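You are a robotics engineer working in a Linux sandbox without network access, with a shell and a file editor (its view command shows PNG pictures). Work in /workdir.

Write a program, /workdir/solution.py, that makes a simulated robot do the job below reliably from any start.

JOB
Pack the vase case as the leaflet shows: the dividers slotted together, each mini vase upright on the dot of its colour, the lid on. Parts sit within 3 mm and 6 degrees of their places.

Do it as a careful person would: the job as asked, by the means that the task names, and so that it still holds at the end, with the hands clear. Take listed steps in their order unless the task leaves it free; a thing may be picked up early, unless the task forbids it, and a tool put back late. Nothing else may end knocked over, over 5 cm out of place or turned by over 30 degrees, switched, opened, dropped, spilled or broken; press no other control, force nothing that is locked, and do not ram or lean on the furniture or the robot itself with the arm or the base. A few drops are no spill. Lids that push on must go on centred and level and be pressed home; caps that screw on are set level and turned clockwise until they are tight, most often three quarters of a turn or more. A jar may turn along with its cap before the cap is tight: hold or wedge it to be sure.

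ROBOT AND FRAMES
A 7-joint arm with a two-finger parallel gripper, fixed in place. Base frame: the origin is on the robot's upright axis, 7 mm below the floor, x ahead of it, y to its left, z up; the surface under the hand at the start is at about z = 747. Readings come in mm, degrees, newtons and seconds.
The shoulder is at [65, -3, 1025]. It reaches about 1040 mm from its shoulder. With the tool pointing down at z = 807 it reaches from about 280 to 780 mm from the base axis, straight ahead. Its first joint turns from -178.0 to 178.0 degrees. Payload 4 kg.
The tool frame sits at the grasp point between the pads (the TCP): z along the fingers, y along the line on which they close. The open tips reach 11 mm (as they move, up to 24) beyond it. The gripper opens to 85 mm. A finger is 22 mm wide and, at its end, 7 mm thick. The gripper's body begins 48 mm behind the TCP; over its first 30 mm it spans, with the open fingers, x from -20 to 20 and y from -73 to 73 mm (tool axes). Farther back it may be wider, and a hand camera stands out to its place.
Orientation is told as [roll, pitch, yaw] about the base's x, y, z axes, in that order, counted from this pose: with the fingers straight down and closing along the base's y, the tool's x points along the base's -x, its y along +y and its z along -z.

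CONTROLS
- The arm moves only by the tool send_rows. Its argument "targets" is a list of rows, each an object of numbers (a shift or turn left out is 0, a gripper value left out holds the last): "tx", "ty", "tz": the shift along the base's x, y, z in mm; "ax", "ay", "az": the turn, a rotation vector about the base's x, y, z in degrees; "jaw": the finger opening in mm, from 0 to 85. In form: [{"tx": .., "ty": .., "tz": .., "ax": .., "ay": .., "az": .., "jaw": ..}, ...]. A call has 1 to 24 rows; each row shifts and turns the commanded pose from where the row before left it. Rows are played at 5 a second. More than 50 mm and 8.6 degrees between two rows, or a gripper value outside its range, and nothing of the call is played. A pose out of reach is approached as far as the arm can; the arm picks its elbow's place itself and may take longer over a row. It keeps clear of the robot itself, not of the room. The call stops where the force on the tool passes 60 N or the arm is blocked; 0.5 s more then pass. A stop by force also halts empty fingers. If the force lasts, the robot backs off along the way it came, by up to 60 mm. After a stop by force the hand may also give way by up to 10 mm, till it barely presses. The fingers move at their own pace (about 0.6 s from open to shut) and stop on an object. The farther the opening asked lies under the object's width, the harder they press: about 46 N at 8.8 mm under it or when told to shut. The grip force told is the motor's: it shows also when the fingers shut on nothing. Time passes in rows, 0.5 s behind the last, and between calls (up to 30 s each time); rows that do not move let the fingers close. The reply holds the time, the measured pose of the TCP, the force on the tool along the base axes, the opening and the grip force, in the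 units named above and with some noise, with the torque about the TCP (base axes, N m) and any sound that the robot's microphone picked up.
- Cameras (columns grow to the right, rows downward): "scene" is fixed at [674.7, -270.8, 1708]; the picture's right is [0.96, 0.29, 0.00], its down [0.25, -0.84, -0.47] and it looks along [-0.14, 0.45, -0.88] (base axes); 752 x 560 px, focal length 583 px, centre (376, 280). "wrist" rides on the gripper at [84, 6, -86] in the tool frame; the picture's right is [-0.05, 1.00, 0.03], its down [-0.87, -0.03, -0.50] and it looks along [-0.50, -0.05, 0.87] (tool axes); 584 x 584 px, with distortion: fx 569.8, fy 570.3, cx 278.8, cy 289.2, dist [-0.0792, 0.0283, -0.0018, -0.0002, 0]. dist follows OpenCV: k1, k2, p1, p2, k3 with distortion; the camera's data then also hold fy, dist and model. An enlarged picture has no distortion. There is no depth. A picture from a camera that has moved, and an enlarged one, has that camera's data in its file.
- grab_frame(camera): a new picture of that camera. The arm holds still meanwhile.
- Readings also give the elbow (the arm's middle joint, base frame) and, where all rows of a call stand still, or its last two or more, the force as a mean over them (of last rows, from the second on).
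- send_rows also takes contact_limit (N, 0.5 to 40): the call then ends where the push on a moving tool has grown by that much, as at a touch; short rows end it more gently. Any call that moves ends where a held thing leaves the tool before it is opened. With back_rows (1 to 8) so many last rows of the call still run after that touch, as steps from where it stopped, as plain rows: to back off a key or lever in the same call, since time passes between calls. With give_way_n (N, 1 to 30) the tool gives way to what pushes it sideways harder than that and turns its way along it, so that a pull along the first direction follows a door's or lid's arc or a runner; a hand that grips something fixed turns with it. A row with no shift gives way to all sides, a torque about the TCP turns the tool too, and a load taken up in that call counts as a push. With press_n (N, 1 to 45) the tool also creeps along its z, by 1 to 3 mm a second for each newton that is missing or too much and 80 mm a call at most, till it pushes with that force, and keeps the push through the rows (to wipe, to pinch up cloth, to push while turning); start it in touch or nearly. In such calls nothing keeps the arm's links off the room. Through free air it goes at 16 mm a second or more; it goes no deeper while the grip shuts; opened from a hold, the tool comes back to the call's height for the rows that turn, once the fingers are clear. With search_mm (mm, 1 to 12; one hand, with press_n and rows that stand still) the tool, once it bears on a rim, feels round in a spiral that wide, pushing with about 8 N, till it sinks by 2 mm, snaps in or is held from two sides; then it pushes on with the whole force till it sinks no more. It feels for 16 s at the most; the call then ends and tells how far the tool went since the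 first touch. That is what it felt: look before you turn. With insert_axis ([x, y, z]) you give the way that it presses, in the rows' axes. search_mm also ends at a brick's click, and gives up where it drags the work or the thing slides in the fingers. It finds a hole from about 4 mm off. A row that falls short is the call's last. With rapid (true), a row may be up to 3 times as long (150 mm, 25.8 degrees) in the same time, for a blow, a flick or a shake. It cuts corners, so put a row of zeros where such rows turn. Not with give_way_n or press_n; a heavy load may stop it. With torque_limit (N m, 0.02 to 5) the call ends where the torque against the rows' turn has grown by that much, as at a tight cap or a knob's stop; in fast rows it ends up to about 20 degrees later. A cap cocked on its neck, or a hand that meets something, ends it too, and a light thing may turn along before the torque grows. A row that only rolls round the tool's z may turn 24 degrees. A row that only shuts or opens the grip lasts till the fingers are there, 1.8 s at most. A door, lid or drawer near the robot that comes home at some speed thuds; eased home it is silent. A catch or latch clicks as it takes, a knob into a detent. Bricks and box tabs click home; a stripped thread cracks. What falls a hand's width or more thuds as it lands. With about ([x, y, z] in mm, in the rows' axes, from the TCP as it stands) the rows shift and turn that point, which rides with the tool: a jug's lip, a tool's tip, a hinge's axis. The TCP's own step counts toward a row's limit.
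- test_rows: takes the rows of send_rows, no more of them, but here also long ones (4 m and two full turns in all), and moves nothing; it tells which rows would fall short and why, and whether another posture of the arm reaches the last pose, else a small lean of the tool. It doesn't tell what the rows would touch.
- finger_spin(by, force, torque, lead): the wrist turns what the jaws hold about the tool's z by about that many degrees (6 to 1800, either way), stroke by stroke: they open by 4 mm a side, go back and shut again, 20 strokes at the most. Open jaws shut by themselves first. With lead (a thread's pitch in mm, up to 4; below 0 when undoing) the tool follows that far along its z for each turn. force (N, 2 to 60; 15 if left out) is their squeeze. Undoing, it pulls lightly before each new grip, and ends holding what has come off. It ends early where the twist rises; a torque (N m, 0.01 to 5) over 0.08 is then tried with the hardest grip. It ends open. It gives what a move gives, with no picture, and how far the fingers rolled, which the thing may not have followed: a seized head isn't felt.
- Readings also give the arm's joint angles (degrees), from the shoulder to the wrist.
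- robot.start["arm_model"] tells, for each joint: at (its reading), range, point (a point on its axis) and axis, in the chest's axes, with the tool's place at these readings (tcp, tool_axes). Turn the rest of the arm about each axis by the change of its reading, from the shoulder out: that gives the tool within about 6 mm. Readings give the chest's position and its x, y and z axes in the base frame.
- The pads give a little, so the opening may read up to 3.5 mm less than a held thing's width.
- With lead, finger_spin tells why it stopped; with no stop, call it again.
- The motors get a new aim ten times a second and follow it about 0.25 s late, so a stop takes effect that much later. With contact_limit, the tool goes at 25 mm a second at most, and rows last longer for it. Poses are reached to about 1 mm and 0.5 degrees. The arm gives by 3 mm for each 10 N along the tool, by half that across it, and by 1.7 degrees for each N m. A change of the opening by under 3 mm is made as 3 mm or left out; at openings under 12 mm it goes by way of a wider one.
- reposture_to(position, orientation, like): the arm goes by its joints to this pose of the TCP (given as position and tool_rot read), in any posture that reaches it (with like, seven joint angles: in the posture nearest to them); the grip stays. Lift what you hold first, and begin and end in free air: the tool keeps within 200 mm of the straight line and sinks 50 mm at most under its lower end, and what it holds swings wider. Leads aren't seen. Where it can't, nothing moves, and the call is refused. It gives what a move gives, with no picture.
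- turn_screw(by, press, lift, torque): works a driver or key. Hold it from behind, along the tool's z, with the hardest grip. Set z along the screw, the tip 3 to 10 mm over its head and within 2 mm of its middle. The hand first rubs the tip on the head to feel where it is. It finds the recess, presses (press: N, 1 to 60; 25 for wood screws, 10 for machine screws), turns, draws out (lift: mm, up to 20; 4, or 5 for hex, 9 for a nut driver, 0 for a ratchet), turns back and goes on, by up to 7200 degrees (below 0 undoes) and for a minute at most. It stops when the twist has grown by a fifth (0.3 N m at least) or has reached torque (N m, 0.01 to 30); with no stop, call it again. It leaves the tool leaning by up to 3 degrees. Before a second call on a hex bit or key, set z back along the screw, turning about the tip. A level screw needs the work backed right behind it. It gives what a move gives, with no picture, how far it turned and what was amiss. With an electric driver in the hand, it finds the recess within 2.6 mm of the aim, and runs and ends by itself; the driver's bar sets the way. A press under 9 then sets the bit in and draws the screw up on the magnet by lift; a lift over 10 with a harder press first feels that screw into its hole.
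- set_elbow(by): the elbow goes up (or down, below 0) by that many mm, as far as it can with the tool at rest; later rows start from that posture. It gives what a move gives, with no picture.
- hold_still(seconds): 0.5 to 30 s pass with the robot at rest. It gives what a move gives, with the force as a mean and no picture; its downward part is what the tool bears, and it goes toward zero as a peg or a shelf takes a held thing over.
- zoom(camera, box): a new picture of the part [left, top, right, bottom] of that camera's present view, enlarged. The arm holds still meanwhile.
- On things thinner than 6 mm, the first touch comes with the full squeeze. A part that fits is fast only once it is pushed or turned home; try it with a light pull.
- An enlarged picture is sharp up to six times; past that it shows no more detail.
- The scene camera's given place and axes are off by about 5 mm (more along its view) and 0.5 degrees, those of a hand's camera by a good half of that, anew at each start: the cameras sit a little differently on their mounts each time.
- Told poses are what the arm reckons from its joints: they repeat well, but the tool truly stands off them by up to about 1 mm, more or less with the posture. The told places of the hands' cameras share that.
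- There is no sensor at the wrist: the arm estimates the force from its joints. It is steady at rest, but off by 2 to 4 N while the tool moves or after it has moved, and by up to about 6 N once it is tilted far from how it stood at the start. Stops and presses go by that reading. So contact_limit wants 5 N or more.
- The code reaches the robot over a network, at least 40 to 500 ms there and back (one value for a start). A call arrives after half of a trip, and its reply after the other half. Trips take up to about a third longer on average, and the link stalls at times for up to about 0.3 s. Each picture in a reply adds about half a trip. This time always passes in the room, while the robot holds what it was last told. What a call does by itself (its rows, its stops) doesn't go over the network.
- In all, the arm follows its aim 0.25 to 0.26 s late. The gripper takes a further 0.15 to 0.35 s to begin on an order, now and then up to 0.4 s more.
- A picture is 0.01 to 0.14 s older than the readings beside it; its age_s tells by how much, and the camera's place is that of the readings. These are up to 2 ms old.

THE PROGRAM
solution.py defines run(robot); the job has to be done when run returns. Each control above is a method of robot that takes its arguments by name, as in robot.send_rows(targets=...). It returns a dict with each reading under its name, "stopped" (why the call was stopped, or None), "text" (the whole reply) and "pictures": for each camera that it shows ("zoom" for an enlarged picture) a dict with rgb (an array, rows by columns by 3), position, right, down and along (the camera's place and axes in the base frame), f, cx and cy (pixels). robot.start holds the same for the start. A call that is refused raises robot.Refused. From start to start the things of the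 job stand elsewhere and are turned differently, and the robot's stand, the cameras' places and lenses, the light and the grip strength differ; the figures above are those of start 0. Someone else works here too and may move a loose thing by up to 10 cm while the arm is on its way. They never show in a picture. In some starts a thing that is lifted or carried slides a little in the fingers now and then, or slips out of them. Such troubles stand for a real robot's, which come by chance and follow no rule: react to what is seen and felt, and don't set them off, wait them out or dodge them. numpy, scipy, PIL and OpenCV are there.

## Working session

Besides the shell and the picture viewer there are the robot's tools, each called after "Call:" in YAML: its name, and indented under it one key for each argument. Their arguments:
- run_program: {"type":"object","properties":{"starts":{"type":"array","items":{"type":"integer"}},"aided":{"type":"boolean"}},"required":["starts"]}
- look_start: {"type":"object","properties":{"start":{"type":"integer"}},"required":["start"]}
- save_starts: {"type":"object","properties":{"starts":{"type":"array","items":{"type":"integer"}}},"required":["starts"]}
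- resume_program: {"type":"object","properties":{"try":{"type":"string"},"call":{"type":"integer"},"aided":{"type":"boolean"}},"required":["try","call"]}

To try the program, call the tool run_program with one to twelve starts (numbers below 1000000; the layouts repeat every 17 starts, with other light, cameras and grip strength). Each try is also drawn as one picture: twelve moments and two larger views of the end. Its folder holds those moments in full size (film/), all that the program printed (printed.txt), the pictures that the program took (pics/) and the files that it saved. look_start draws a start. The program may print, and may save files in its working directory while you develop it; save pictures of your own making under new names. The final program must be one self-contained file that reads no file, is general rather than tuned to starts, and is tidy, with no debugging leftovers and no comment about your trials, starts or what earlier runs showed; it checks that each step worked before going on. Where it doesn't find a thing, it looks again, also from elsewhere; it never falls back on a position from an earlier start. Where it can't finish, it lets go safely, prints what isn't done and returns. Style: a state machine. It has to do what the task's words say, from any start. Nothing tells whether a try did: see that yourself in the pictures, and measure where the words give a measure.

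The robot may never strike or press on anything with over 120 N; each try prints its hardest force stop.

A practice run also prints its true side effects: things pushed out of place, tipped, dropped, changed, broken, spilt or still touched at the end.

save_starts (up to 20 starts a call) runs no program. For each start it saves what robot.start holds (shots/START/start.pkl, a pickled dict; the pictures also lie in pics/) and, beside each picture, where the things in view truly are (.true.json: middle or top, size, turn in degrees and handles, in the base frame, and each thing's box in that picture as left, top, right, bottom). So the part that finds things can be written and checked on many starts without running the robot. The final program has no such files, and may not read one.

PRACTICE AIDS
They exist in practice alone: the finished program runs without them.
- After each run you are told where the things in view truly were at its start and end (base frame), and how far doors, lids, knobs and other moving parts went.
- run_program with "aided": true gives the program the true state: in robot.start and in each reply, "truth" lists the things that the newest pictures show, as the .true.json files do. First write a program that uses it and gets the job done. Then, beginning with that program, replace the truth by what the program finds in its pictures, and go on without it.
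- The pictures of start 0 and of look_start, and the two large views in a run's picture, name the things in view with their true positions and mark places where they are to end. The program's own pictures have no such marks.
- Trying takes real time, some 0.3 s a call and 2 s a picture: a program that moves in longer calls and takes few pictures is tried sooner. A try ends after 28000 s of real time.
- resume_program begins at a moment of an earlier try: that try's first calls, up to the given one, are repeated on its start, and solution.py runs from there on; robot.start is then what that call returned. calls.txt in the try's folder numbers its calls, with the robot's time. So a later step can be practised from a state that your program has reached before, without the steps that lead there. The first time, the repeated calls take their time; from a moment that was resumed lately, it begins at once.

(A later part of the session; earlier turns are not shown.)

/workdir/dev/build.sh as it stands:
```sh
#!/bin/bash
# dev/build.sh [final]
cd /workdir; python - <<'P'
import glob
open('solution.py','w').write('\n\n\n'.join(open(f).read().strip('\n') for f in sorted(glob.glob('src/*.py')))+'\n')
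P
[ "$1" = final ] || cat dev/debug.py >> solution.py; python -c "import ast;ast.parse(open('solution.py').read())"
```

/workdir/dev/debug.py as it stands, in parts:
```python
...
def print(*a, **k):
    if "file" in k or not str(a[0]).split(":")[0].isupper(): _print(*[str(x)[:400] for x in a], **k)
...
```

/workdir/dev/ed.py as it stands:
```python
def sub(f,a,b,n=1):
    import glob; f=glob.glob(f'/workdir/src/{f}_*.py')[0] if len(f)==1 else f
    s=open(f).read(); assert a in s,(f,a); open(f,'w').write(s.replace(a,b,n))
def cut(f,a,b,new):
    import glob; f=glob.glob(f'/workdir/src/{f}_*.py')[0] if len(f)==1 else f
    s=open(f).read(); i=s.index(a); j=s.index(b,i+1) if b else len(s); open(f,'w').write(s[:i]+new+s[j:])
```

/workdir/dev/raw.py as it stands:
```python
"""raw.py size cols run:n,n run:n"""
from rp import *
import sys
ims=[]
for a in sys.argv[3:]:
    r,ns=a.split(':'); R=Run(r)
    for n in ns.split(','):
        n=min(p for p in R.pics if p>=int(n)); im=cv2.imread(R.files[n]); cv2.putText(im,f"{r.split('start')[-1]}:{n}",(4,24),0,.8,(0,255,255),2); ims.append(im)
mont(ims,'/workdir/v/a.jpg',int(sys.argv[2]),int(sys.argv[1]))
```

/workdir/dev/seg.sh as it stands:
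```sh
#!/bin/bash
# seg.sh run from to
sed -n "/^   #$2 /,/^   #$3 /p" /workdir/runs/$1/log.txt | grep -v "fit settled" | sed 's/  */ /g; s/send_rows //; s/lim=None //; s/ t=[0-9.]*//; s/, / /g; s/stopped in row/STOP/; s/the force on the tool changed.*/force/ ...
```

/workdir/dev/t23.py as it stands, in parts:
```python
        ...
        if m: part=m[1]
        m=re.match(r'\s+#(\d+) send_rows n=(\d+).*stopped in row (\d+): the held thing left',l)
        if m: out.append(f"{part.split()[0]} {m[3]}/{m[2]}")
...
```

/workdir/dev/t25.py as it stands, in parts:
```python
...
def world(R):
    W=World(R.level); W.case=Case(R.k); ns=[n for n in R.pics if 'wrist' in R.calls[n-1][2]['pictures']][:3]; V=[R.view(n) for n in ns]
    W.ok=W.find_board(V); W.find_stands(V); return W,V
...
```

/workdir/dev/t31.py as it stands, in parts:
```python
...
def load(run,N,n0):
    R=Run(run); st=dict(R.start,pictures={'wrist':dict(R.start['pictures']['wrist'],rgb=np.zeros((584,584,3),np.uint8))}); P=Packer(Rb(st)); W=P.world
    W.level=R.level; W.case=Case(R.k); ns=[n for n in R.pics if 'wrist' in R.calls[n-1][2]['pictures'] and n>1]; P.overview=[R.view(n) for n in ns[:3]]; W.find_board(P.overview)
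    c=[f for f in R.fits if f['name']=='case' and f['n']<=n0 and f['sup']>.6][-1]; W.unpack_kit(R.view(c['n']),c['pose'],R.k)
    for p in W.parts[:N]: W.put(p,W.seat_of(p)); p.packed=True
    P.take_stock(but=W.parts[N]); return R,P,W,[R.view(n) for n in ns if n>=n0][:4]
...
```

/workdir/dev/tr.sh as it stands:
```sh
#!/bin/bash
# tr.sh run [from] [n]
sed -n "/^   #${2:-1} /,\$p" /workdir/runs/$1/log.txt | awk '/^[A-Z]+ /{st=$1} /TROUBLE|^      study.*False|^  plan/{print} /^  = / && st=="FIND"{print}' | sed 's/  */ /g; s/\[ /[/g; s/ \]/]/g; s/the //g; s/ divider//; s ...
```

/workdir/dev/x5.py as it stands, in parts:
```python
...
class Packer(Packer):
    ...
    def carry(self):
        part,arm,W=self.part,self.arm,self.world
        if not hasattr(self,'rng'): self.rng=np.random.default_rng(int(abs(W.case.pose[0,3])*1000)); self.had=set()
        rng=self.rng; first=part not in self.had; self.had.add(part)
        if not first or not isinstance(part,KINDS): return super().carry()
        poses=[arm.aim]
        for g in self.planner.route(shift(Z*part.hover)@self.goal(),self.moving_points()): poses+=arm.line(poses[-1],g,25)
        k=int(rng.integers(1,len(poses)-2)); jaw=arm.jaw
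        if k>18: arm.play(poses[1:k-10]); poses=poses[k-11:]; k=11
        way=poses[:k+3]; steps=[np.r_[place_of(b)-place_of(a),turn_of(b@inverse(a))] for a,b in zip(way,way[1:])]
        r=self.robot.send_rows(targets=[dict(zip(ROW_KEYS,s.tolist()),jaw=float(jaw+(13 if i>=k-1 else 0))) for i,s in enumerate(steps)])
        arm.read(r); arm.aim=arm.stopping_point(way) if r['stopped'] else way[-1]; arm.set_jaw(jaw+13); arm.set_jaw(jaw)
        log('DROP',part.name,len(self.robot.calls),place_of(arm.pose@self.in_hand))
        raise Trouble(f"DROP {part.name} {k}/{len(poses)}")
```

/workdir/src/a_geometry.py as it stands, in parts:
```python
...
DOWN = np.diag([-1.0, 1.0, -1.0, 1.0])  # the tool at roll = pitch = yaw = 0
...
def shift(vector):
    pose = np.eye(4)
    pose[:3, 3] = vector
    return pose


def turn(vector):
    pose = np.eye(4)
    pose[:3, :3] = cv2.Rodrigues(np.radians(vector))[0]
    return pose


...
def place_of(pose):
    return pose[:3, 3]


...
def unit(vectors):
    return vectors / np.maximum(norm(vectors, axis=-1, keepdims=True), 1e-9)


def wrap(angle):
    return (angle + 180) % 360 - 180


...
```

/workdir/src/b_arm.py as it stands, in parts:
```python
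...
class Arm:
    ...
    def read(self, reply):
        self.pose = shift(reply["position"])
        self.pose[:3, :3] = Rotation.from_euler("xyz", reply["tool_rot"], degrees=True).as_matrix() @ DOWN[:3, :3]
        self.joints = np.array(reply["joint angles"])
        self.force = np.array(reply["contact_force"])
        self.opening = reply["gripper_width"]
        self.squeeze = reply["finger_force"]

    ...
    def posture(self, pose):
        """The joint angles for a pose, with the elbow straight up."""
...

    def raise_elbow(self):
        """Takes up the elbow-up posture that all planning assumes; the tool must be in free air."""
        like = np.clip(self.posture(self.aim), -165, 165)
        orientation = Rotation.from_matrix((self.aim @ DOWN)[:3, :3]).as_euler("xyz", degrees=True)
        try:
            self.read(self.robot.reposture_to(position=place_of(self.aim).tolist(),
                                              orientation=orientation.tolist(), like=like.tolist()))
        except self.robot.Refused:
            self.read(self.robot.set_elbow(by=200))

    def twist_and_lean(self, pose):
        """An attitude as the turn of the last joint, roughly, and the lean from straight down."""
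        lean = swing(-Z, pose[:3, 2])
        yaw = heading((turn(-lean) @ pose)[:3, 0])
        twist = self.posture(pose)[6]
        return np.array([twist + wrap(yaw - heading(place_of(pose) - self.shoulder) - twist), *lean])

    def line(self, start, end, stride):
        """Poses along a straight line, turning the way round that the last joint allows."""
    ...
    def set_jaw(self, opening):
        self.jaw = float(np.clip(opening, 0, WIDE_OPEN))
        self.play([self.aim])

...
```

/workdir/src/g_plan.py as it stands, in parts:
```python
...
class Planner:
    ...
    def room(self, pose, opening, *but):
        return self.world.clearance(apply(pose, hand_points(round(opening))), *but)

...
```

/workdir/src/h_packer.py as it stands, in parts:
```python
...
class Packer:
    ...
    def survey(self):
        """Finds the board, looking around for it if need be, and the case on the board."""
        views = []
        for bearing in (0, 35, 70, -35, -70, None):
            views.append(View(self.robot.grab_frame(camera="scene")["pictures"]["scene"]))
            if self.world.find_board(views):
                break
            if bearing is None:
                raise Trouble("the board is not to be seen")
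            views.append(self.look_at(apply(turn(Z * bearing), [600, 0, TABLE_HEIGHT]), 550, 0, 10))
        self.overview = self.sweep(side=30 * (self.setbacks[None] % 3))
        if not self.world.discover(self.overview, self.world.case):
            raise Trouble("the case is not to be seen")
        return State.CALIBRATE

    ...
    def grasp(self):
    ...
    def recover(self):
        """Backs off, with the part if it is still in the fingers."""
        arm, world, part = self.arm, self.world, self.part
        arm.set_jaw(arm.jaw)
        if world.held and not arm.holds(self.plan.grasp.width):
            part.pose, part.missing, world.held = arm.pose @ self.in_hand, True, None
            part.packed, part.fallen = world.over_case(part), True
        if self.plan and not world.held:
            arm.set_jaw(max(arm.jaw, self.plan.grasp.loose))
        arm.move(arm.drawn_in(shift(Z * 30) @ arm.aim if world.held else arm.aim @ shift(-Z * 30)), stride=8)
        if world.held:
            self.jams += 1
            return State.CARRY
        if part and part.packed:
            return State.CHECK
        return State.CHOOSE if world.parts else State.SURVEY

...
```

Call:
run_program:
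  starts: [170,171,172,173,174,175,176,177]
  aided: true

```text
start 170: the program ran to its end; ended at 1693 s after 533 calls; force stops 0; side effects: none; picture: runs/040_start170/film.png
truly, at the start (base frame, mm): vase case middle [475.0, 169.0, 772.0], turned -155.0 degrees; long divider middle [606.0, 319.0, 770.0], turned 131.0 degrees; short divider middle [444.0, 452.0, 770.0], turned 117.0 degrees; short divider middle [495.0, 483.0, 770.0], turned 146.0 degrees; red mini vase middle [715.0, 19.0, 783.0], turned -30.0 degrees; orange mini vase middle [775.0, 183.0, 783.0], turned -117.0 degrees; yellow mini vase middle [601.0, -50.0, 783.0], turned 179.0 degrees; green mini vase middle [612.0, 54.0, 783.0], turned -64.0 degrees; blue mini vase middle [822.0, 112.0, 783.0], turned 175.0 degrees; purple mini vase middle [604.0, 125.0, 783.0], turned -69.0 degrees; clear case lid middle [287.0, 450.0, 787.0], turned 124.0 degrees; blue project board middle [545.0, 268.0, 756.0], turned -51.0 degrees
truly, at the end (base frame, mm): vase case middle [501.0, 185.0, 772.0], turned -156.0 degrees; long divider middle [500.0, 185.0, 776.0], turned 24.0 degrees; short divider middle [467.0, 465.0, 757.0], turned 114.0 degrees; short divider middle [383.0, 271.0, 756.0], turned 88.0 degrees; red mini vase middle [734.0, 28.0, 783.0], turned -33.0 degrees; orange mini vase middle [801.0, 189.0, 783.0], turned -119.0 degrees; yellow mini vase middle [608.0, -43.0, 781.0], turned 175.0 degrees; green mini vase middle [633.0, 67.0, 783.0], turned -67.0 degrees; blue mini vase middle [845.0, 116.0, 783.0], turned 173.0 degrees; purple mini vase middle [628.0, 138.0, 783.0], turned -71.0 degrees; clear case lid middle [325.0, 476.0, 787.0], turned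 122.0 degrees; blue project board middle [575.0, 284.0, 756.0], turned -53.0 degrees
Not done: first short divider, second short divider, yellow vase, orange vase, red vase, purple vase, blue vase, green vase, lid

start 171: the program ran to its end; ended at 1127 s after 591 calls; force stops 0; side effects: none; picture: runs/040_start171/film.png
truly, at the start (base frame, mm): vase case middle [607.0, 268.0, 766.0], turned -90.0 degrees; long divider middle [686.0, 377.0, 764.0], turned 135.0 degrees; short divider middle [493.0, 485.0, 764.0], turned 139.0 degrees; short divider middle [536.0, 509.0, 764.0], turned 138.0 degrees; red mini vase middle [497.0, 157.0, 773.0], turned -159.0 degrees; orange mini vase middle [789.0, -54.0, 777.0], turned -89.0 degrees; yellow mini vase middle [676.0, 36.0, 777.0], turned 132.0 degrees; green mini vase middle [780.0, 259.0, 777.0], turned 33.0 degrees; blue mini vase middle [732.0, 163.0, 777.0], turned -34.0 degrees; purple mini vase middle [906.0, 138.0, 777.0], turned 97.0 degrees; clear case lid middle [333.0, 448.0, 781.0], turned -98.0 degrees; blue project board middle [613.0, 297.0, 749.0], turned -45.0 degrees
truly, at the end (base frame, mm): vase case middle [608.0, 269.0, 766.0], turned -94.0 degrees; long divider middle [607.0, 272.0, 784.0], turned -94.0 degrees; short divider middle [493.0, 485.0, 764.0], turned 139.0 degrees; short divider middle [474.0, 265.0, 764.0], turned -150.0 degrees; red mini vase middle [497.0, 156.0, 772.0], turned -159.0 degrees; orange mini vase middle [789.0, -53.0, 777.0], turned -89.0 degrees; yellow mini vase middle [676.0, 37.0, 777.0], turned 132.0 degrees; blue mini vase middle [732.0, 163.0, 777.0], turned -34.0 degrees; purple mini vase middle [906.0, 138.0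, 777.0], turned 97.0 degrees; clear case lid middle [333.0, 448.0, 781.0], turned -98.0 degrees; blue project board middle [614.0, 297.0, 749.0], turned -45.0 degrees; vase case leaflet middle [856.0, 466.0, 874.0], turned -43.0 degrees
Not done: first short divider, second short divider, yellow vase, orange vase, red vase, purple vase, blue vase, green vase, lid

start 172: the program ran to its end; ended at 698 s after 295 calls; force stops 0; side effects: none; picture: runs/040_start172/film.png
truly, at the start (base frame, mm): vase case middle [436.0, 296.0, 770.0], turned -132.0 degrees; long divider middle [519.0, 372.0, 768.0], turned 132.0 degrees; short divider middle [359.0, 503.0, 768.0], turned 132.0 degrees; short divider middle [385.0, 515.0, 768.0], turned 137.0 degrees; red mini vase middle [760.0, 6.0, 766.0], turned 62.0 degrees; orange mini vase middle [625.0, -93.0, 772.0], turned -51.0 degrees; yellow mini vase middle [736.0, 128.0, 780.0], turned -62.0 degrees; green mini vase middle [543.0, -66.0, 775.0], turned -4.0 degrees; blue mini vase middle [369.0, 175.0, 780.0], turned -72.0 degrees; purple mini vase middle [622.0, 156.0, 780.0], turned -34.0 degrees; clear case lid middle [231.0, 479.0, 784.0], turned -23.0 degrees; blue project board middle [450.0, 310.0, 753.0], turned -48.0 degrees; vase case leaflet middle [674.0, 520.0, 878.0], turned -46.0 degrees
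truly, at the end (base frame, mm): vase case middle [432.0, 291.0, 770.0], turned -133.0 degrees; long divider middle [433.0, 291.0, 773.0], turned -133.0 degrees; short divider middle [449.0, 309.0, 773.0], turned -43.0 degrees; short divider middle [416.0, 273.0, 773.0], turned -44.0 degrees; red mini vase middle [760.0, 6.0, 766.0], turned 62.0 degrees; orange mini vase middle [625.0, -93.0, 772.0], turned -51.0 degrees; yellow mini vase middle [736.0, 128.0, 780.0], turned -62.0 degrees; green mini vase middle [543.0, -66.0, 775.0], turned -4.0 degrees; blue mini vase middle [369.0, 175.0, 780.0], turned -72.0 degrees; purple mini vase middle [622.0, 156.0, 780.0], turned -34.0 degrees; clear case lid middle [231.0, 479.0, 784.0], turned -23.0 degrees; blue project board middle [450.0, 310.0, 753.0], turned -48.0 degrees; vase case leaflet middle [674.0, 520.0, 878.0], turned -46.0 degrees

start 173: the program ran to its end; ended at 54 s after 43 calls; force stops 0; side effects: none; picture: runs/040_start173/film.png
truly, at the start (base frame, mm): vase case middle [435.0, 126.0, 764.0], turned 135.0 degrees; long divider middle [640.0, 266.0, 763.0], turned 130.0 degrees; short divider middle [486.0, 382.0, 763.0], turned 129.0 degrees; short divider middle [534.0, 395.0, 763.0], turned 131.0 degrees; red mini vase middle [733.0, 63.0, 775.0], turned 172.0 degrees; orange mini vase middle [695.0, -4.0, 775.0], turned -107.0 degrees; yellow mini vase middle [504.0, 33.0, 775.0], turned 5.0 degrees; green mini vase middle [835.0, 15.0, 775.0], turned -124.0 degrees; blue mini vase middle [691.0, -190.0, 775.0], turned -99.0 degrees; purple mini vase middle [750.0, 156.0, 775.0], turned -41.0 degrees; clear case lid middle [347.0, 369.0, 779.0], turned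 -4.0 degrees; blue project board middle [569.0, 180.0, 748.0], turned -51.0 degrees
truly, at the end (base frame, mm): vase case middle [435.0, 126.0, 764.0], turned 135.0 degrees; long divider middle [640.0, 266.0, 763.0], turned 130.0 degrees; short divider middle [486.0, 382.0, 763.0], turned 129.0 degrees; short divider middle [534.0, 395.0, 763.0], turned 131.0 degrees; red mini vase middle [733.0, 63.0, 775.0], turned 172.0 degrees; orange mini vase middle [695.0, -4.0, 775.0], turned -107.0 degrees; yellow mini vase middle [504.0, 33.0, 775.0], turned 5.0 degrees; green mini vase middle [835.0, 15.0, 775.0], turned -124.0 degrees; blue mini vase middle [691.0, -190.0, 775.0], turned -99.0 degrees; purple mini vase middle [750.0, 156.0, 775.0], turned -41.0 degrees; clear case lid middle [347.0, 369.0, 779.0], turned -4.0 degrees
Not done: the survey or the last check

start 174: the program ran to its end; ended at 387 s after 188 calls; force stops 0; side effects: none; picture: runs/040_start174/film.png
truly, at the start (base frame, mm): vase case middle [430.0, 271.0, 764.0], turned 63.0 degrees; long divider middle [556.0, 378.0, 762.0], turned 136.0 degrees; short divider middle [354.0, 496.0, 762.0], turned 126.0 degrees; short divider middle [434.0, 550.0, 762.0], turned 145.0 degrees; red mini vase middle [706.0, 269.0, 775.0], turned -72.0 degrees; orange mini vase middle [581.0, 111.0, 775.0], turned -39.0 degrees; yellow mini vase middle [764.0, 233.0, 775.0], turned -136.0 degrees; green mini vase middle [616.0, 210.0, 775.0], turned 85.0 degrees; blue mini vase middle [660.0, -73.0, 775.0], turned 16.0 degrees; purple mini vase middle [733.0, 40.0, 775.0], turned -97.0 degrees; clear case lid middle [188.0, 459.0, 779.0], turned -154.0 degrees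; blue project board middle [488.0, 307.0, 747.0], turned -44.0 degrees
truly, at the end (base frame, mm): vase case middle [430.0, 271.0, 764.0], turned 63.0 degrees; long divider middle [430.0, 270.0, 768.0], turned -117.0 degrees; short divider middle [419.0, 247.0, 768.0], turned -27.0 degrees; short divider middle [442.0, 293.0, 768.0], turned -27.0 degrees; red mini vase middle [706.0, 269.0, 775.0], turned -72.0 degrees; orange mini vase middle [581.0, 111.0, 775.0], turned -39.0 degrees; yellow mini vase middle [764.0, 233.0, 775.0], turned -136.0 degrees; green mini vase middle [616.0, 210.0, 775.0], turned 85.0 degrees; blue mini vase middle [660.0, -73.0, 775.0], turned 16.0 degrees; purple mini vase middle [733.0, 40.0, 775.0], turned -97.0 degrees; clear case lid middle [188.0, 459.0, 779.0], turned -154.0 degrees; blue project board middle [488.0, 307.0, 747.0], turned -44.0 degrees; vase case leaflet middle [640.0, 593.0, 871.0], turned -51.0 degrees

start 175: the program ran to its end; ended at 1174 s after 438 calls; force stops 0; side effects: none; picture: runs/040_start175/film.png
truly, at the start (base frame, mm): vase case middle [528.0, 266.0, 757.0], turned -146.0 degrees; long divider middle [609.0, 371.0, 755.0], turned 128.0 degrees; short divider middle [429.0, 487.0, 755.0], turned 134.0 degrees; short divider middle [464.0, 512.0, 755.0], turned 132.0 degrees; red mini vase middle [689.0, 249.0, 767.0], turned 34.0 degrees; orange mini vase middle [501.0, 65.0, 763.0], turned -61.0 degrees; yellow mini vase middle [829.0, 121.0, 767.0], turned -114.0 degrees; green mini vase middle [375.0, 302.0, 767.0], turned 96.0 degrees; blue mini vase middle [651.0, -24.0, 767.0], turned 94.0 degrees; purple mini vase middle [776.0, 176.0, 767.0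], turned -144.0 degrees; clear case lid middle [259.0, 478.0, 772.0], turned -12.0 degrees; blue project board middle [532.0, 293.0, 740.0], turned -46.0 degrees
truly, at the end (base frame, mm): vase case middle [528.0, 267.0, 757.0], turned -146.0 degrees; long divider middle [528.0, 267.0, 761.0], turned -146.0 degrees; short divider middle [507.0, 253.0, 761.0], turned -56.0 degrees; short divider middle [549.0, 281.0, 761.0], turned 124.0 degrees; red mini vase middle [689.0, 249.0, 767.0], turned 34.0 degrees; orange mini vase middle [501.0, 65.0, 763.0], turned -61.0 degrees; yellow mini vase middle [829.0, 121.0, 767.0], turned -114.0 degrees; green mini vase middle [375.0, 302.0, 767.0], turned 96.0 degrees; blue mini vase middle [651.0, -24.0, 767.0], turned 94.0 degrees; purple mini vase middle [776.0, 176.0, 767.0], turned -144.0 degrees; clear case lid middle [259.0, 478.0, 772.0], turned -12.0 degrees; blue project board middle [532.0, 293.0, 740.0], turned -46.0 degrees; vase case leaflet middle [667.0, 582.0, 865.0], turned -42.0 degrees

start 176: the program ran to its end; ended at 862 s after 357 calls; force stops 0; side effects: none; picture: runs/040_start176/film.png
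truly, at the start (base frame, mm): vase case middle [521.0, 270.0, 770.0], turned 145.0 degrees; long divider middle [529.0, 438.0, 768.0], turned 143.0 degrees; short divider middle [371.0, 542.0, 768.0], turned 140.0 degrees; short divider middle [408.0, 569.0, 768.0], turned 149.0 degrees; red mini vase middle [709.0, 331.0, 781.0], turned -152.0 degrees; orange mini vase middle [694.0, -10.0, 781.0], turned 14.0 degrees; yellow mini vase middle [682.0, 80.0, 781.0], turned -100.0 degrees; green mini vase middle [577.0, 111.0, 781.0], turned 155.0 degrees; blue mini vase middle [753.0, 243.0, 781.0], turned -91.0 degrees; purple mini vase middle [416.0, 220.0, 781.0], turned 125.0 degrees; clear case lid middle [297.0, 438.0, 785.0], turned -15.0 degrees; blue project board middle [494.0, 358.0, 753.0], turned -40.0 degrees
truly, at the end (base frame, mm): vase case middle [520.0, 269.0, 770.0], turned 145.0 degrees; long divider middle [520.0, 268.0, 774.0], turned -35.0 degrees; short divider middle [541.0, 254.0, 774.0], turned 55.0 degrees; short divider middle [500.0, 283.0, 774.0], turned 55.0 degrees; red mini vase middle [709.0, 331.0, 781.0], turned -152.0 degrees; orange mini vase middle [694.0, -10.0, 781.0], turned 14.0 degrees; yellow mini vase middle [682.0, 80.0, 781.0], turned -100.0 degrees; green mini vase middle [577.0, 111.0, 781.0], turned 155.0 degrees; blue mini vase middle [758.0, 252.0, 781.0], turned -64.0 degrees; purple mini vase middle [416.0, 220.0, 781.0], turned 125.0 degrees; clear case lid middle [297.0, 437.0, 785.0], turned -15.0 degrees; blue project board middle [494.0, 358.0, 753.0], turned -40.0 degrees; vase case leaflet middle [684.0, 615.0, 878.0], turned -49.0 degrees

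start 177: the program ran to its end; ended at 941 s after 442 calls; force stops 0; side effects: none; picture: runs/040_start177/film.png
truly, at the start (base frame, mm): vase case middle [485.0, 255.0, 764.0], turned 120.0 degrees; long divider middle [623.0, 379.0, 762.0], turned 133.0 degrees; short divider middle [436.0, 485.0, 762.0], turned 134.0 degrees; short divider middle [487.0, 505.0, 762.0], turned 134.0 degrees; red mini vase middle [870.0, 127.0, 775.0], turned 86.0 degrees; orange mini vase middle [736.0, 235.0, 775.0], turned -45.0 degrees; yellow mini vase middle [542.0, 101.0, 775.0], turned -174.0 degrees; green mini vase middle [717.0, -65.0, 775.0], turned 113.0 degrees; blue mini vase middle [661.0, -2.0, 775.0], turned 2.0 degrees; purple mini vase middle [798.0, 46.0, 775.0], turned 115.0 degrees; clear case lid middle [347.0, 447.0, 779.0], turned -48.0 degrees
truly, at the end (base frame, mm): vase case middle [494.0, 240.0, 764.0], turned 119.0 degrees; long divider middle [494.0, 240.0, 768.0], turned 119.0 degrees; short divider middle [481.0, 262.0, 768.0], turned -151.0 degrees; short divider middle [506.0, 217.0, 768.0], turned -151.0 degrees; red mini vase middle [870.0, 127.0, 775.0], turned 86.0 degrees; orange mini vase middle [736.0, 235.0, 775.0], turned -45.0 degrees; yellow mini vase middle [542.0, 101.0, 775.0], turned -174.0 degrees; green mini vase middle [717.0, -65.0, 775.0], turned 113.0 degrees; blue mini vase middle [661.0, -2.0, 775.0], turned 2.0 degrees; purple mini vase middle [798.0, 46.0, 775.0], turned 115.0 degrees; clear case lid middle [347.0, 447.0, 779.0], turned -48.0 degrees; blue project board middle [553.0, 288.0, 747.0], turned -48.0 degrees; vase case leaflet middle [782.0, 498.0, 871.0], turned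 -43.0 degrees
```

```bash
cd /workdir; grep TROUBLE runs/040_start173/log.txt | head -4; dev/seg.sh 040_start173 1 6 170; cd dev; python raw.py 560 1 040_start173:1
```

```text
  TROUBLE #2 survey: the arm did not arrive: out of reach
  TROUBLE #4 recover: the arm did not arrive: out of reach
  TROUBLE #6 recover: the arm did not arrive: out of reach
  TROUBLE #8 recover: the arm did not arrive: out of reach
 #1 pic 1
 #2 n=22 p=[414.8 294.3 1138.5] r=[3.6 1.8 -81.1] F=[1.2 -0.3 0.8] w=85.3 0.0N 
 TROUBLE #2 survey: the arm did not arrive: out of reach
RECOVER cpu 0
 #3 n=1 p=[414.7 294.2 1138.7] r=[3.6 1.7 -81.0] F=[1.3 -0.3 0.9] w=85.3 0.0N 
 #4 n=4 p=[414.8 294.2 1146.8] r=[4.0 2.1 -81.0] F=[1.3 -0.4 -0.7] w=85.3 0.1N 
 TROUBLE #4 recover: the arm did not arrive: out of reach
RECOVER cpu 0
 #5 n=1 p=[414.9 294.1 1146.6] r=[4.0 2.1 -81.1] F=[1.4 -0.3 -0.7] w=85.3 0.0N 
 #6 n=4 p=[415.8 293.0 1155.2] r=[4.0 2.1 -81.6] F=[0.3 -0.5 0.4] w=85.3 0.1N 
```

View /workdir/v/a.jpg

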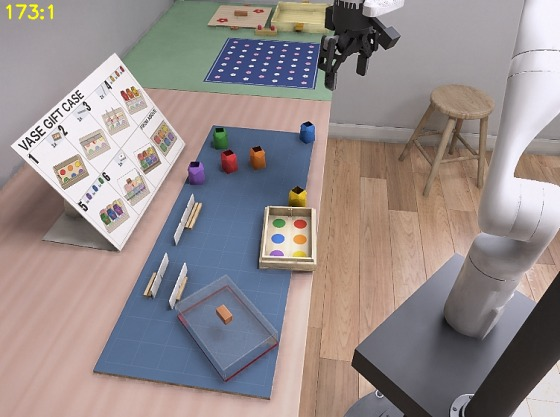

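```bash
cd /workdir && python - <<'E'
import pickle,numpy as np
st,C=pickle.load(open('runs/040_start173/calls.pkl','rb'))
print(st['position'],st['tool_rot'],st['joint angles'],st['arm_model']['range'])
for i in (2,4,6,20,42):
    n,k,r=C[i-1]; print(i,r['position'],r['joint angles'],r['elbow'],r['text'].split('\n')[-1][:420])
print(np.sum([[t[k] for k in ('tx','ty','tz','az')] for t in C[1][1]['targets']],0))
st,C=pickle.load(open('runs/038_start156/calls.pkl','rb'))
print(st['position'],st['tool_rot'],st['joint angles']); r=C[1][2]; print(r['position'],r['tool_rot'],r['joint angles'])
E
```

```text
[458.0, -43.0, 1080.8] [0.0, -0.1, -0.1] [121.3, -43.5, 78.6, 87.8, 43.2, 99.4, 141.9] [[-175.0, 175.0], [-126.0, 126.0], [-175.0, 175.0], [2.0, 145.0], [-175.0, 175.0], [-117.0, 117.0], [-175.0, 175.0]]
2 [414.8, 294.3, 1138.5] [175.4, -35.3, 94.8, 70.4, 38.6, 99.9, 29.3] [298.1, -6.9, 1372.1] chest axes: [[1.0, 0.0, 0.0], [0.0, 1.0, 0.0], [0.0, 0.0, 1.0]]
4 [414.8, 294.2, 1146.8] [175.3, -34.7, 94.6, 69.4, 38.4, 100.5, 29.8] [295.0, -7.0, 1374.0] chest axes: [[1.0, 0.0, 0.0], [0.0, 1.0, 0.0], [0.0, 0.0, 1.0]]
6 [415.8, 293.0, 1155.2] [175.7, -34.5, 94.7, 67.7, 38.4, 101.9, 30.0] [293.0, -5.1, 1375.1] chest axes: [[1.0, 0.0, 0.0], [0.0, 1.0, 0.0], [0.0, 0.0, 1.0]]
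20 [418.3, 282.0, 1217.1] [175.2, -29.8, 97.5, 57.9, 34.0, 106.6, 35.3] [264.0, -3.8, 1392.9] chest axes: [[1.0, 0.0, 0.0], [0.0, 1.0, 0.0], [0.0, 0.0, 1.0]]
42 [395.9, 248.3, 1309.1] [175.1, -23.3, 100.7, 42.7, 29.7, 117.3, 42.2] [221.0, -1.0, 1414.0] chest axes: [[1.0, 0.0, 0.0], [0.0, 1.0, 0.0], [0.0, 0.0, 1.0]]
[ -63.77782275  480.31290079   80.89049941 -121.35388753]
[353.9, 294.0, 1084.2] [0.1, 0.0, 0.0] [42.5, 14.3, -2.9, 82.9, 0.7, 82.8, 134.5]
[384.2, 440.1, 1153.8] [0.4, 9.3, -128.9] [62.5, 26.6, 16.9, 53.3, -7.6, 91.7, 2.3]
```

```bash
cd /workdir && cat > dev/t38.py <<'E'
import pickle,glob,numpy as np,sys
S={}
for f in glob.glob('/workdir/runs/*/calls.pkl'):
    try: st=pickle.load(open(f,'rb'))[0]
    except Exception: continue
    if st['t']<1: S[int(f.split('start')[-1].split('/')[0])]=st
for f in glob.glob('/workdir/shots/*/start.pkl'): S[int(f.split('/')[-2])]=pickle.load(open(f,'rb'))
Q=np.array([s['joint angles'] for s in S.values()]); P=np.array([s['position']+s['tool_rot'] for s in S.values()])
print(len(S),'q',Q.min(0),Q.max(0),'p',P.min(0),P.max(0))
for n,s in sorted(S.items()):
    q=s['joint angles']
    if n>=int(sys.argv[1]) and (abs(q[2])>30 or q[1]<-5 or abs(q[4])>60): print(n,np.round(s['position']).astype(int),np.round(q).astype(int))
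E
python dev/t38.py 0
```

```text
81 q [-139.9  -43.5  -93.4   68.8  -40.    67.  -160.5] [121.3  49.3  78.9 100.6  49.4  99.4 155.5] p [ 9.940e+01 -1.677e+02  9.901e+02 -2.000e-01 -1.000e-01 -2.000e-01] [5.3760e+02 4.1730e+02 1.1086e+03 1.0000e-01 2.0000e-01 2.0000e-01]
1 [ 452  -86 1040] [  15   15   35   93   -9   75 -158]
6 [ 403  153 1101] [-18  15 -55  86  12  86 143]
7 [ 424  177 1082] [  2  16 -32  84   8  83 146]
8 [ 522 -138  993] [  10   30   43   84  -20   75 -145]
9 [ 538   79 1013] [-21  35 -55  78  29  81 147]
10 [ 447  -70 1045] [-140  -40  -84   91  -40   93 -125]
11 [ 510   60 1065] [-29  32 -64  77  28  88 148]
12 [ 434  152 1059] [-20  23 -61  88  21  81 138]
16 [ 431   -9 1108] [120 -36  79  88  35  98 142]
20 [ 437  146 1073] [-21  24 -63  85  21  84 138]
25 [ 458   28 1049] [-39  24 -63  90  22  80 154]
27 [501 -93 998] [  18   25   44   90  -18   72 -151]
28 [ 457   54 1043] [-36  25 -64  90  22  79 150]
30 [ 418  193 1098] [  5  15 -31  82   8  85 144]
102 [ 483    8 1046] [-39  28 -63  86  25  81 156]
108 [ 496  147 1050] [-10  28 -46  78  20  82 145]
109 [494  21 990] [-41  47 -86  91  47  86 134]
113 [ 489  -73 1031] [  19   21   41   88  -14   76 -157]
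131 [ 434  151 1009] [ -9  20 -42  95  14  71 144]
133 [ 440  133 1062] [-24  24 -64  87  22  82 140]
140 [ 430  165 1013] [ -8  20 -44  94  15  72 141]
143 [ 423  182 1028] [ -2  18 -38  92  12  74 142]
153 [ 474 -168 1010] [   7   24   42   89  -16   74 -142]
154 [ 432  157 1071] [-19  23 -62  86  20  84 137]
155 [ 417  193 1078] [  4  16 -33  85   9  82 143]
160 [ 466   78 1038] [-31  27 -63  89  24  79 146]
163 [ 435  222 1064] [  9  20 -31  81  10  81 140]
166 [ 450   92 1028] [-30  26 -64  92  23  77 143]
167 [ 407  213 1096] [  7  16 -33  82   8  85 140]
169 [ 426  -84 1078] [  19   10   39   92   -6   81 -160]
171 [ 521   78 1032] [-26  37 -66  79  33  85 142]
173 [ 458  -43 1081] [121 -44  79  88  43  99 142]
174 [ 422  183 1048] [  0  17 -36  89  10  77 143]
175 [ 493  -10 1025] [-45  49 -93  87  49  95 136]
177 [ 517  -96 1014] [  16   27   44   84  -19   77 -151]
```

Call:
save_starts:
  starts: [200,201,202,203,204,205,206,207,208,209,210,211,212,213,214,215,216,217,218,219]

```text
shots/200: start.pkl, pics/000_scene.true.json, pics/000_wrist.true.json
shots/201: start.pkl, pics/000_scene.true.json, pics/000_wrist.true.json
shots/202: start.pkl, pics/000_scene.true.json, pics/000_wrist.true.json
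shots/203: start.pkl, pics/000_scene.true.json, pics/000_wrist.true.json
shots/204: start.pkl, pics/000_scene.true.json, pics/000_wrist.true.json
shots/205: start.pkl, pics/000_scene.true.json, pics/000_wrist.true.json
shots/206: start.pkl, pics/000_scene.true.json, pics/000_wrist.true.json
shots/207: start.pkl, pics/000_scene.true.json, pics/000_wrist.true.json
shots/208: start.pkl, pics/000_scene.true.json, pics/000_wrist.true.json
shots/209: start.pkl, pics/000_scene.true.json, pics/000_wrist.true.json
shots/210: start.pkl, pics/000_scene.true.json, pics/000_wrist.true.json
shots/211: start.pkl, pics/000_scene.true.json, pics/000_wrist.true.json
shots/212: start.pkl, pics/000_scene.true.json, pics/000_wrist.true.json
shots/213: start.pkl, pics/000_scene.true.json, pics/000_wrist.true.json
shots/214: start.pkl, pics/000_scene.true.json, pics/000_wrist.true.json
shots/215: start.pkl, pics/000_scene.true.json, pics/000_wrist.true.json
shots/216: start.pkl, pics/000_scene.true.json, pics/000_wrist.true.json
shots/217: start.pkl, pics/000_scene.true.json, pics/000_wrist.true.json
shots/218: start.pkl, pics/000_scene.true.json, pics/000_wrist.true.json
shots/219: start.pkl, pics/000_scene.true.json, pics/000_wrist.true.json
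```

Call:
save_starts:
  starts: [220,221,222,223,224,225,226,227,228,229,230,231,232,233,234,235,236,237,238,239]

```text
shots/220: start.pkl, pics/000_scene.true.json, pics/000_wrist.true.json
shots/221: start.pkl, pics/000_scene.true.json, pics/000_wrist.true.json
shots/222: start.pkl, pics/000_scene.true.json, pics/000_wrist.true.json
shots/223: start.pkl, pics/000_scene.true.json, pics/000_wrist.true.json
shots/224: start.pkl, pics/000_scene.true.json, pics/000_wrist.true.json
shots/225: start.pkl, pics/000_scene.true.json, pics/000_wrist.true.json
shots/226: start.pkl, pics/000_scene.true.json, pics/000_wrist.true.json
shots/227: start.pkl, pics/000_scene.true.json, pics/000_wrist.true.json
shots/228: start.pkl, pics/000_scene.true.json, pics/000_wrist.true.json
shots/229: start.pkl, pics/000_scene.true.json, pics/000_wrist.true.json
shots/230: start.pkl, pics/000_scene.true.json, pics/000_wrist.true.json
shots/231: start.pkl, pics/000_scene.true.json, pics/000_wrist.true.json
shots/232: start.pkl, pics/000_scene.true.json, pics/000_wrist.true.json
shots/233: start.pkl, pics/000_scene.true.json, pics/000_wrist.true.json
shots/234: start.pkl, pics/000_scene.true.json, pics/000_wrist.true.json
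shots/235: start.pkl, pics/000_scene.true.json, pics/000_wrist.true.json
shots/236: start.pkl, pics/000_scene.true.json, pics/000_wrist.true.json
shots/237: start.pkl, pics/000_scene.true.json, pics/000_wrist.true.json
shots/238: start.pkl, pics/000_scene.true.json, pics/000_wrist.true.json
shots/239: start.pkl, pics/000_scene.true.json, pics/000_wrist.true.json
```

Call:
save_starts:
  starts: [240,241,242,243,244,245,246,247,248,249,250,251,252,253,254,255,256,257,258,259]

```text
shots/240: start.pkl, pics/000_scene.true.json, pics/000_wrist.true.json
shots/241: start.pkl, pics/000_scene.true.json, pics/000_wrist.true.json
shots/242: start.pkl, pics/000_scene.true.json, pics/000_wrist.true.json
shots/243: start.pkl, pics/000_scene.true.json, pics/000_wrist.true.json
shots/244: start.pkl, pics/000_scene.true.json, pics/000_wrist.true.json
shots/245: start.pkl, pics/000_scene.true.json, pics/000_wrist.true.json
shots/246: start.pkl, pics/000_scene.true.json, pics/000_wrist.true.json
shots/247: start.pkl, pics/000_scene.true.json, pics/000_wrist.true.json
shots/248: start.pkl, pics/000_scene.true.json, pics/000_wrist.true.json
shots/249: start.pkl, pics/000_scene.true.json, pics/000_wrist.true.json
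shots/250: start.pkl, pics/000_scene.true.json, pics/000_wrist.true.json
shots/251: start.pkl, pics/000_scene.true.json, pics/000_wrist.true.json
shots/252: start.pkl, pics/000_scene.true.json, pics/000_wrist.true.json
shots/253: start.pkl, pics/000_scene.true.json, pics/000_wrist.true.json
shots/254: start.pkl, pics/000_scene.true.json, pics/000_wrist.true.json
shots/255: start.pkl, pics/000_scene.true.json, pics/000_wrist.true.json
shots/256: start.pkl, pics/000_scene.true.json, pics/000_wrist.true.json
shots/257: start.pkl, pics/000_scene.true.json, pics/000_wrist.true.json
shots/258: start.pkl, pics/000_scene.true.json, pics/000_wrist.true.json
shots/259: start.pkl, pics/000_scene.true.json, pics/000_wrist.true.json
```

```bash
cd /workdir && sed -i 's/abs(q\[2\])>30/abs(q[2])>70/' dev/t38.py && python dev/t38.py 0; python - <<'E'
import pickle,glob,numpy as np
for s in (10,16,109,175):
  for f in sorted(glob.glob(f'/workdir/runs/*_start{s}/calls.pkl'))[-1:]:
    st,C=pickle.load(open(f,'rb')); print(f.split('/')[-2],[ (n[:4],np.round(r['joint angles'][:3]).astype(int).tolist()) if not isinstance(r,str) else r[:60] for n,k,r in C[:40] if n!='grab_frame'][::2])
E
```

```text
141 q [-139.9  -50.2  -93.9   65.3  -40.    67.  -163. ] [130.9  49.3  80.4 100.6  49.4  99.4 155.5] p [ 7.570e+01 -1.834e+02  9.901e+02 -2.000e-01 -2.000e-01 -2.000e-01] [5.4450e+02 4.6190e+02 1.1086e+03 2.0000e-01 2.0000e-01 2.0000e-01]
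10 [ 447  -70 1045] [-140  -40  -84   91  -40   93 -125]
16 [ 431   -9 1108] [120 -36  79  88  35  98 142]
109 [494  21 990] [-41  47 -86  91  47  86 134]
173 [ 458  -43 1081] [121 -44  79  88  43  99 142]
175 [ 493  -10 1025] [-45  49 -93  87  49  95 136]
204 [ 459  -20 1048] [124 -45  80  93  45  95 137]
207 [ 459  -38 1056] [122 -45  79  92  45  96 140]
215 [ 454   33 1056] [131 -44  80  92  43  95 130]
222 [ 458   42 1095] [-43  36 -89  82  36  96 138]
231 [ 457   49 1095] [-42  36 -90  82  36  96 136]
242 [ 460   18 1069] [-46  41 -94  86  41  95 135]
256 [ 457  -53 1074] [120 -44  79  89  43  98 143]
258 [ 460   -3 1043] [128 -50  76  93  49  99 130]
013_start10 [('send', [-100, -23, -119]), ('send', [-142, -42, -135]), ('send', [-118, -45, -116]), ('send', [-137, -42, -138]), ('send', [-129, -29, -145]), ('send', [-134, -28, -133]), ('send', [-138, -32, -156]), 'it found no way there; nothing moved', ('send', [-138, -64, -136]), ('send', [-137, -67, -138]), ('send', [-137, -65, -137]), ('send', [-135, -34, -154])]
021_start109 [('send', [52, 41, -42]), ('send', [-8, 37, -34]), ('send', [7, 55, -33]), ('send', [8, 30, -48]), ('send', [26, 43, -30]), ('send', [25, 50, -33]), ('send', [26, 56, -30]), ('send', [37, 63, 15]), ('send', [38, 66, 14]), ('send', [38, 64, 14]), ('send', [36, 38, -4]), ('send', [36, 38, -4]), ('send', [36, 36, -5])]
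040_start175 [('send', [55, 44, -46]), ('send', [-9, 38, -38]), ('send', [8, 66, -35]), ('send', [9, 38, -45]), ('send', [26, 54, -31]), ('send', [28, 61, -32]), ('send', [24, 58, -32]), ('send', [39, 60, 17]), ('send', [39, 64, 16]), ('send', [39, 64, 16]), ('send', [39, 64, 16]), ('send', [39, 59, 17]), ('send', [39, 59, 17])]
```

```bash
cd /workdir/dev && python - <<'E'
from ed import *
cut('b','''    def raise_elbow(self):''','''    def twist_and_lean''','''    def raise_elbow(self):
        """Takes up the elbow-up posture that all planning assumes; the tool must be in free air.

        A shoulder that faces backward can come round only while the upper arm is about upright.
        """
        goal = self.aim
        if abs(wrap(self.joints[0] - self.posture(goal)[0])) > 90:
            elbow = shift(self.shoulder) @ turn(Z * (self.joints[0] - self.joints[2])) @ shift(self.upper_arm * unit(Z + X / 5))
            goal = elbow @ shift(X * self.forearm - Z * self.hand) @ turn(Z * 180) @ DOWN
        orientation = Rotation.from_matrix((goal @ DOWN)[:3, :3]).as_euler("xyz", degrees=True)
        try:
            self.read(self.robot.reposture_to(position=place_of(goal).tolist(), orientation=orientation.tolist(),
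                                              like=np.clip(self.posture(goal), -165, 165).tolist()))
            self.aim = goal
        except self.robot.Refused:
            self.read(self.robot.set_elbow(by=200))

''')
sub('h','''        """Finds the board, looking around for it if need be, and the case on the board."""
        views = []
''','''        """Finds the board, looking around for it if need be, and the case on the board."""
        self.arm.raise_elbow()
        views = []
''')
sub('h','''        if self.plan and not world.held:
            arm.set_jaw(max(arm.jaw, self.plan.grasp.loose))
''','''        if self.plan and not world.held:
            arm.set_jaw(max(arm.jaw, self.plan.grasp.loose))
        if not world.held and self.planner.room(arm.aim, arm.jaw) > 80:
            arm.raise_elbow()
''')
E
./build.sh; cd ..; python dev/t37.py 40 | cut -d' ' -f1,2,3,5,8- | tr '\n' ';' | sed 's/040_//g; s/carry //g; s/moved//g; s/  */ /g'; echo; dev/tr.sh 040_start170 1 50
```

```text
170 40 long [16. 44.] z 1.0 tilt 90;170 223 short [-22. 49.] z 1.0 tilt 90;171 41 long [ 2. -9.] z 33.0 tilt 11;171 138 short [-18. 17.] z 14.0 tilt 0;172 40 long [ 6. 10.] z 32.0 tilt 90;172 196 short [-26. 55.] z 31.0 tilt 24;172 255 short [-34. 56.] z 25.0 tilt 14;174 40 long [ 6. 15.] z 15.0 tilt 0;174 94 short [-9. -2.] z 15.0 tilt 0;174 148 short [ 14. -17.] z 15.0 tilt 0;175 40 long [-7. 11.] z 14.0 tilt 0;175 94 short [-15. -7.] z 4.0 tilt 105;175 322 short [-51. -18.] z 20.0 tilt 0;176 40 long [-14. 47.] z 12.0 tilt 37;176 112 short [-36. 23.] z 1.0 tilt 90;176 318 short [-12. 26.] z 14.0 tilt 0;177 41 long [9. 4.] z 38.0 tilt 19;177 199 short [-17. 17.] z 15.0 tilt 0;177 253 short [19. 30.] z 1.0 tilt 90;
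 = long [605 319 756] ERR [-0 0 0] yaw 0 lean 0/0
 plan [12 -0 38] pitch 0 w 2 bank 0 True [475 169 762]
 #40 carry: DROP long 8/18
 #50 check: long does not sit right
 = long [549 259 757] ERR [0 0 0] yaw -0 lean 90/90
 = long [411 300 757] ERR [0 0 0] yaw -0 lean 90/90
 = long [419 266 757] ERR [0 0 0] yaw -0 lean 90/90
 = long [366 251 757] ERR [0 0 0] yaw -0 lean 90/90
 plan [-38 -18 14] pitch 90 w 29 bank 0 False [303 361 801]
 = long [305 356 803] ERR [0 0 0] yaw -0 lean 92/90
 plan [-45 0 38] pitch 0 w 2 bank 16 True [474 168 761]
 = first [494 483 756] ERR [-0 0 0] yaw -0 lean 0/0
 plan [25 -0 38] pitch 0 w 2 bank 0 True [452 158 761]
 #223 carry: DROP first 9/22
 = first [476 362 757] ERR [0 0 0] yaw 0 lean 90/90
 = first [400 280 757] ERR [0 0 0] yaw 0 lean 90/90
 = first [378 260 757] ERR [0 0 0] yaw -0 lean 90/90
 = first [382 263 757] ERR [0 0 0] yaw 0 lean 90/90
 = first [405 284 757] ERR [0 0 0] yaw 0 lean 90/90
 = first [411 288 757] ERR [0 0 0] yaw 0 lean 90/90
 = first [396 270 760] ERR [0 0 1] yaw -0 lean 104/99
 = first [397 270 760] ERR [0 0 1] yaw -0 lean 102/98
 #365 push: first cannot be pushed to an edge
 = first [396 270 760] ERR [-0 0 1] yaw -0 lean 103/98
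 #376 push: first cannot be pushed to an edge
 = first [396 270 760] ERR [-0 0 1] yaw -0 lean 103/98
 #387 push: first cannot be pushed to an edge
 = first [397 270 760] ERR [-0 0 1] yaw -0 lean 103/98
 #406 push: first cannot be pushed to an edge
 = first [397 270 760] ERR [0 0 1] yaw -0 lean 103/98
 #417 push: first cannot be pushed to an edge
 = first [397 270 761] ERR [0 0 1] yaw -0 lean 103/98
 #428 push: first cannot be pushed to an edge
 = first [397 270 760] ERR [0 0 1] yaw -0 lean 103/98
 #447 push: first cannot be pushed to an edge
 = first [397 270 760] ERR [0 0 1] yaw -0 lean 103/98
 #458 push: first cannot be pushed to an edge
 = first [397 270 760] ERR [0 0 1] yaw -0 lean 103/98
 #469 push: first cannot be pushed to an edge
 = first [397 270 760] ERR [0 0 1] yaw -0 lean 103/98
 #488 push: first cannot be pushed to an edge
 study second False 0
 #510 find: second is not clear to see
 = second [391 270 756] ERR [8 -0 14] yaw 4 lean 0/98
 = first [397 270 760] ERR [-0 0 1] yaw -0 lean 103/98
 #521 push: first cannot be pushed to an edge
 = first [397 270 760] ERR [0 0 1] yaw -0 lean 103/98
 #532 push: first cannot be pushed to an edge
```

```bash
cd /workdir; sed -n '/^   #223 /,/^   #366 /p' runs/040_start170/log.txt | grep -B1 -E "lim=9" | grep -v '^--' | sed 's/  */ /g; s/send_rows //; s/ t=[0-9.]*//; s/, / /g; s/stopped in row/STOP/; s/the force on the tool changed.*/force/; s/ w=.*N / /' | cut -c1-140; sed -n '/^   #223 /,/^   #366 /p' runs/040_start170/log.txt | grep -E "pic |^PUSH" | grep -B1 PUSH | grep -o "#[0-9]*" | tr -d '#' | tr '\n' ',' | sed 's/,$//' > /tmp/l; cd dev; python raw.py 380 4 040_start170:$(cat /tmp/l)
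```

```text
 #239 n=8 lim=6.0 p=[489.8 377.3 780.7] r=[-0.1 0.1 -132.7] F=[0.2 0.7 1.1] STOP 8: force
 #240 n=16 lim=9 p=[408.1 288.6 780.5] r=[-0.1 0.1 -132.7] F=[0.7 1.0 4.4] 
 #262 n=8 lim=6.0 p=[436.8 273.8 780.4] r=[0.1 0.1 -124.5] F=[0.1 -1.3 2.6] STOP 8: force
 #263 n=14 lim=9 p=[344.7 227.9 779.7] r=[-0.1 0.0 131.0] F=[0.1 -1.8 1.6] 
 #277 n=8 lim=6.0 p=[321.4 264.1 778.1] r=[-0.2 0.0 -142.4] F=[-0.9 -0.1 1.4] 
 #278 n=14 lim=9 p=[325.9 271.8 778.4] r=[0.0 -0.6 -154.3] F=[-0.1 -2.1 3.0] STOP 4: force
 #292 n=8 lim=6.0 p=[355.3 213.0 778.2] r=[-0.2 0.0 -158.9] F=[-0.5 -0.4 1.6] 
 #293 n=14 lim=9 p=[394.3 222.5 777.3] r=[-0.3 -0.2 -118.9] F=[0.4 -1.4 1.8] STOP 7: force
 #315 n=8 lim=6.0 p=[385.1 231.6 777.3] r=[-0.2 0.1 -151.7] F=[0.8 -1.6 0.7] 
 #316 n=13 lim=9 p=[394.9 231.7 775.4] r=[-0.3 -0.9 -138.7] F=[-1.3 -0.5 -0.5] STOP 4: force
 #330 n=8 lim=6.0 p=[445.3 274.9 780.5] r=[0.1 0.0 -135.5] F=[0.4 -0.9 2.6] STOP 8: force
 #331 n=7 lim=9 p=[406.2 238.0 780.4] r=[-0.2 0.1 176.5] F=[2.6 0.9 3.6] 
 #345 n=8 lim=6.0 p=[348.5 239.5 777.1] r=[0.0 0.0 172.0] F=[-0.7 -1.2 0.9] 
 #346 n=18 lim=9 p=[401.8 232.8 776.2] r=[-0.2 -0.6 -135.7] F=[0.3 -0.4 0.1] STOP 9: force
```

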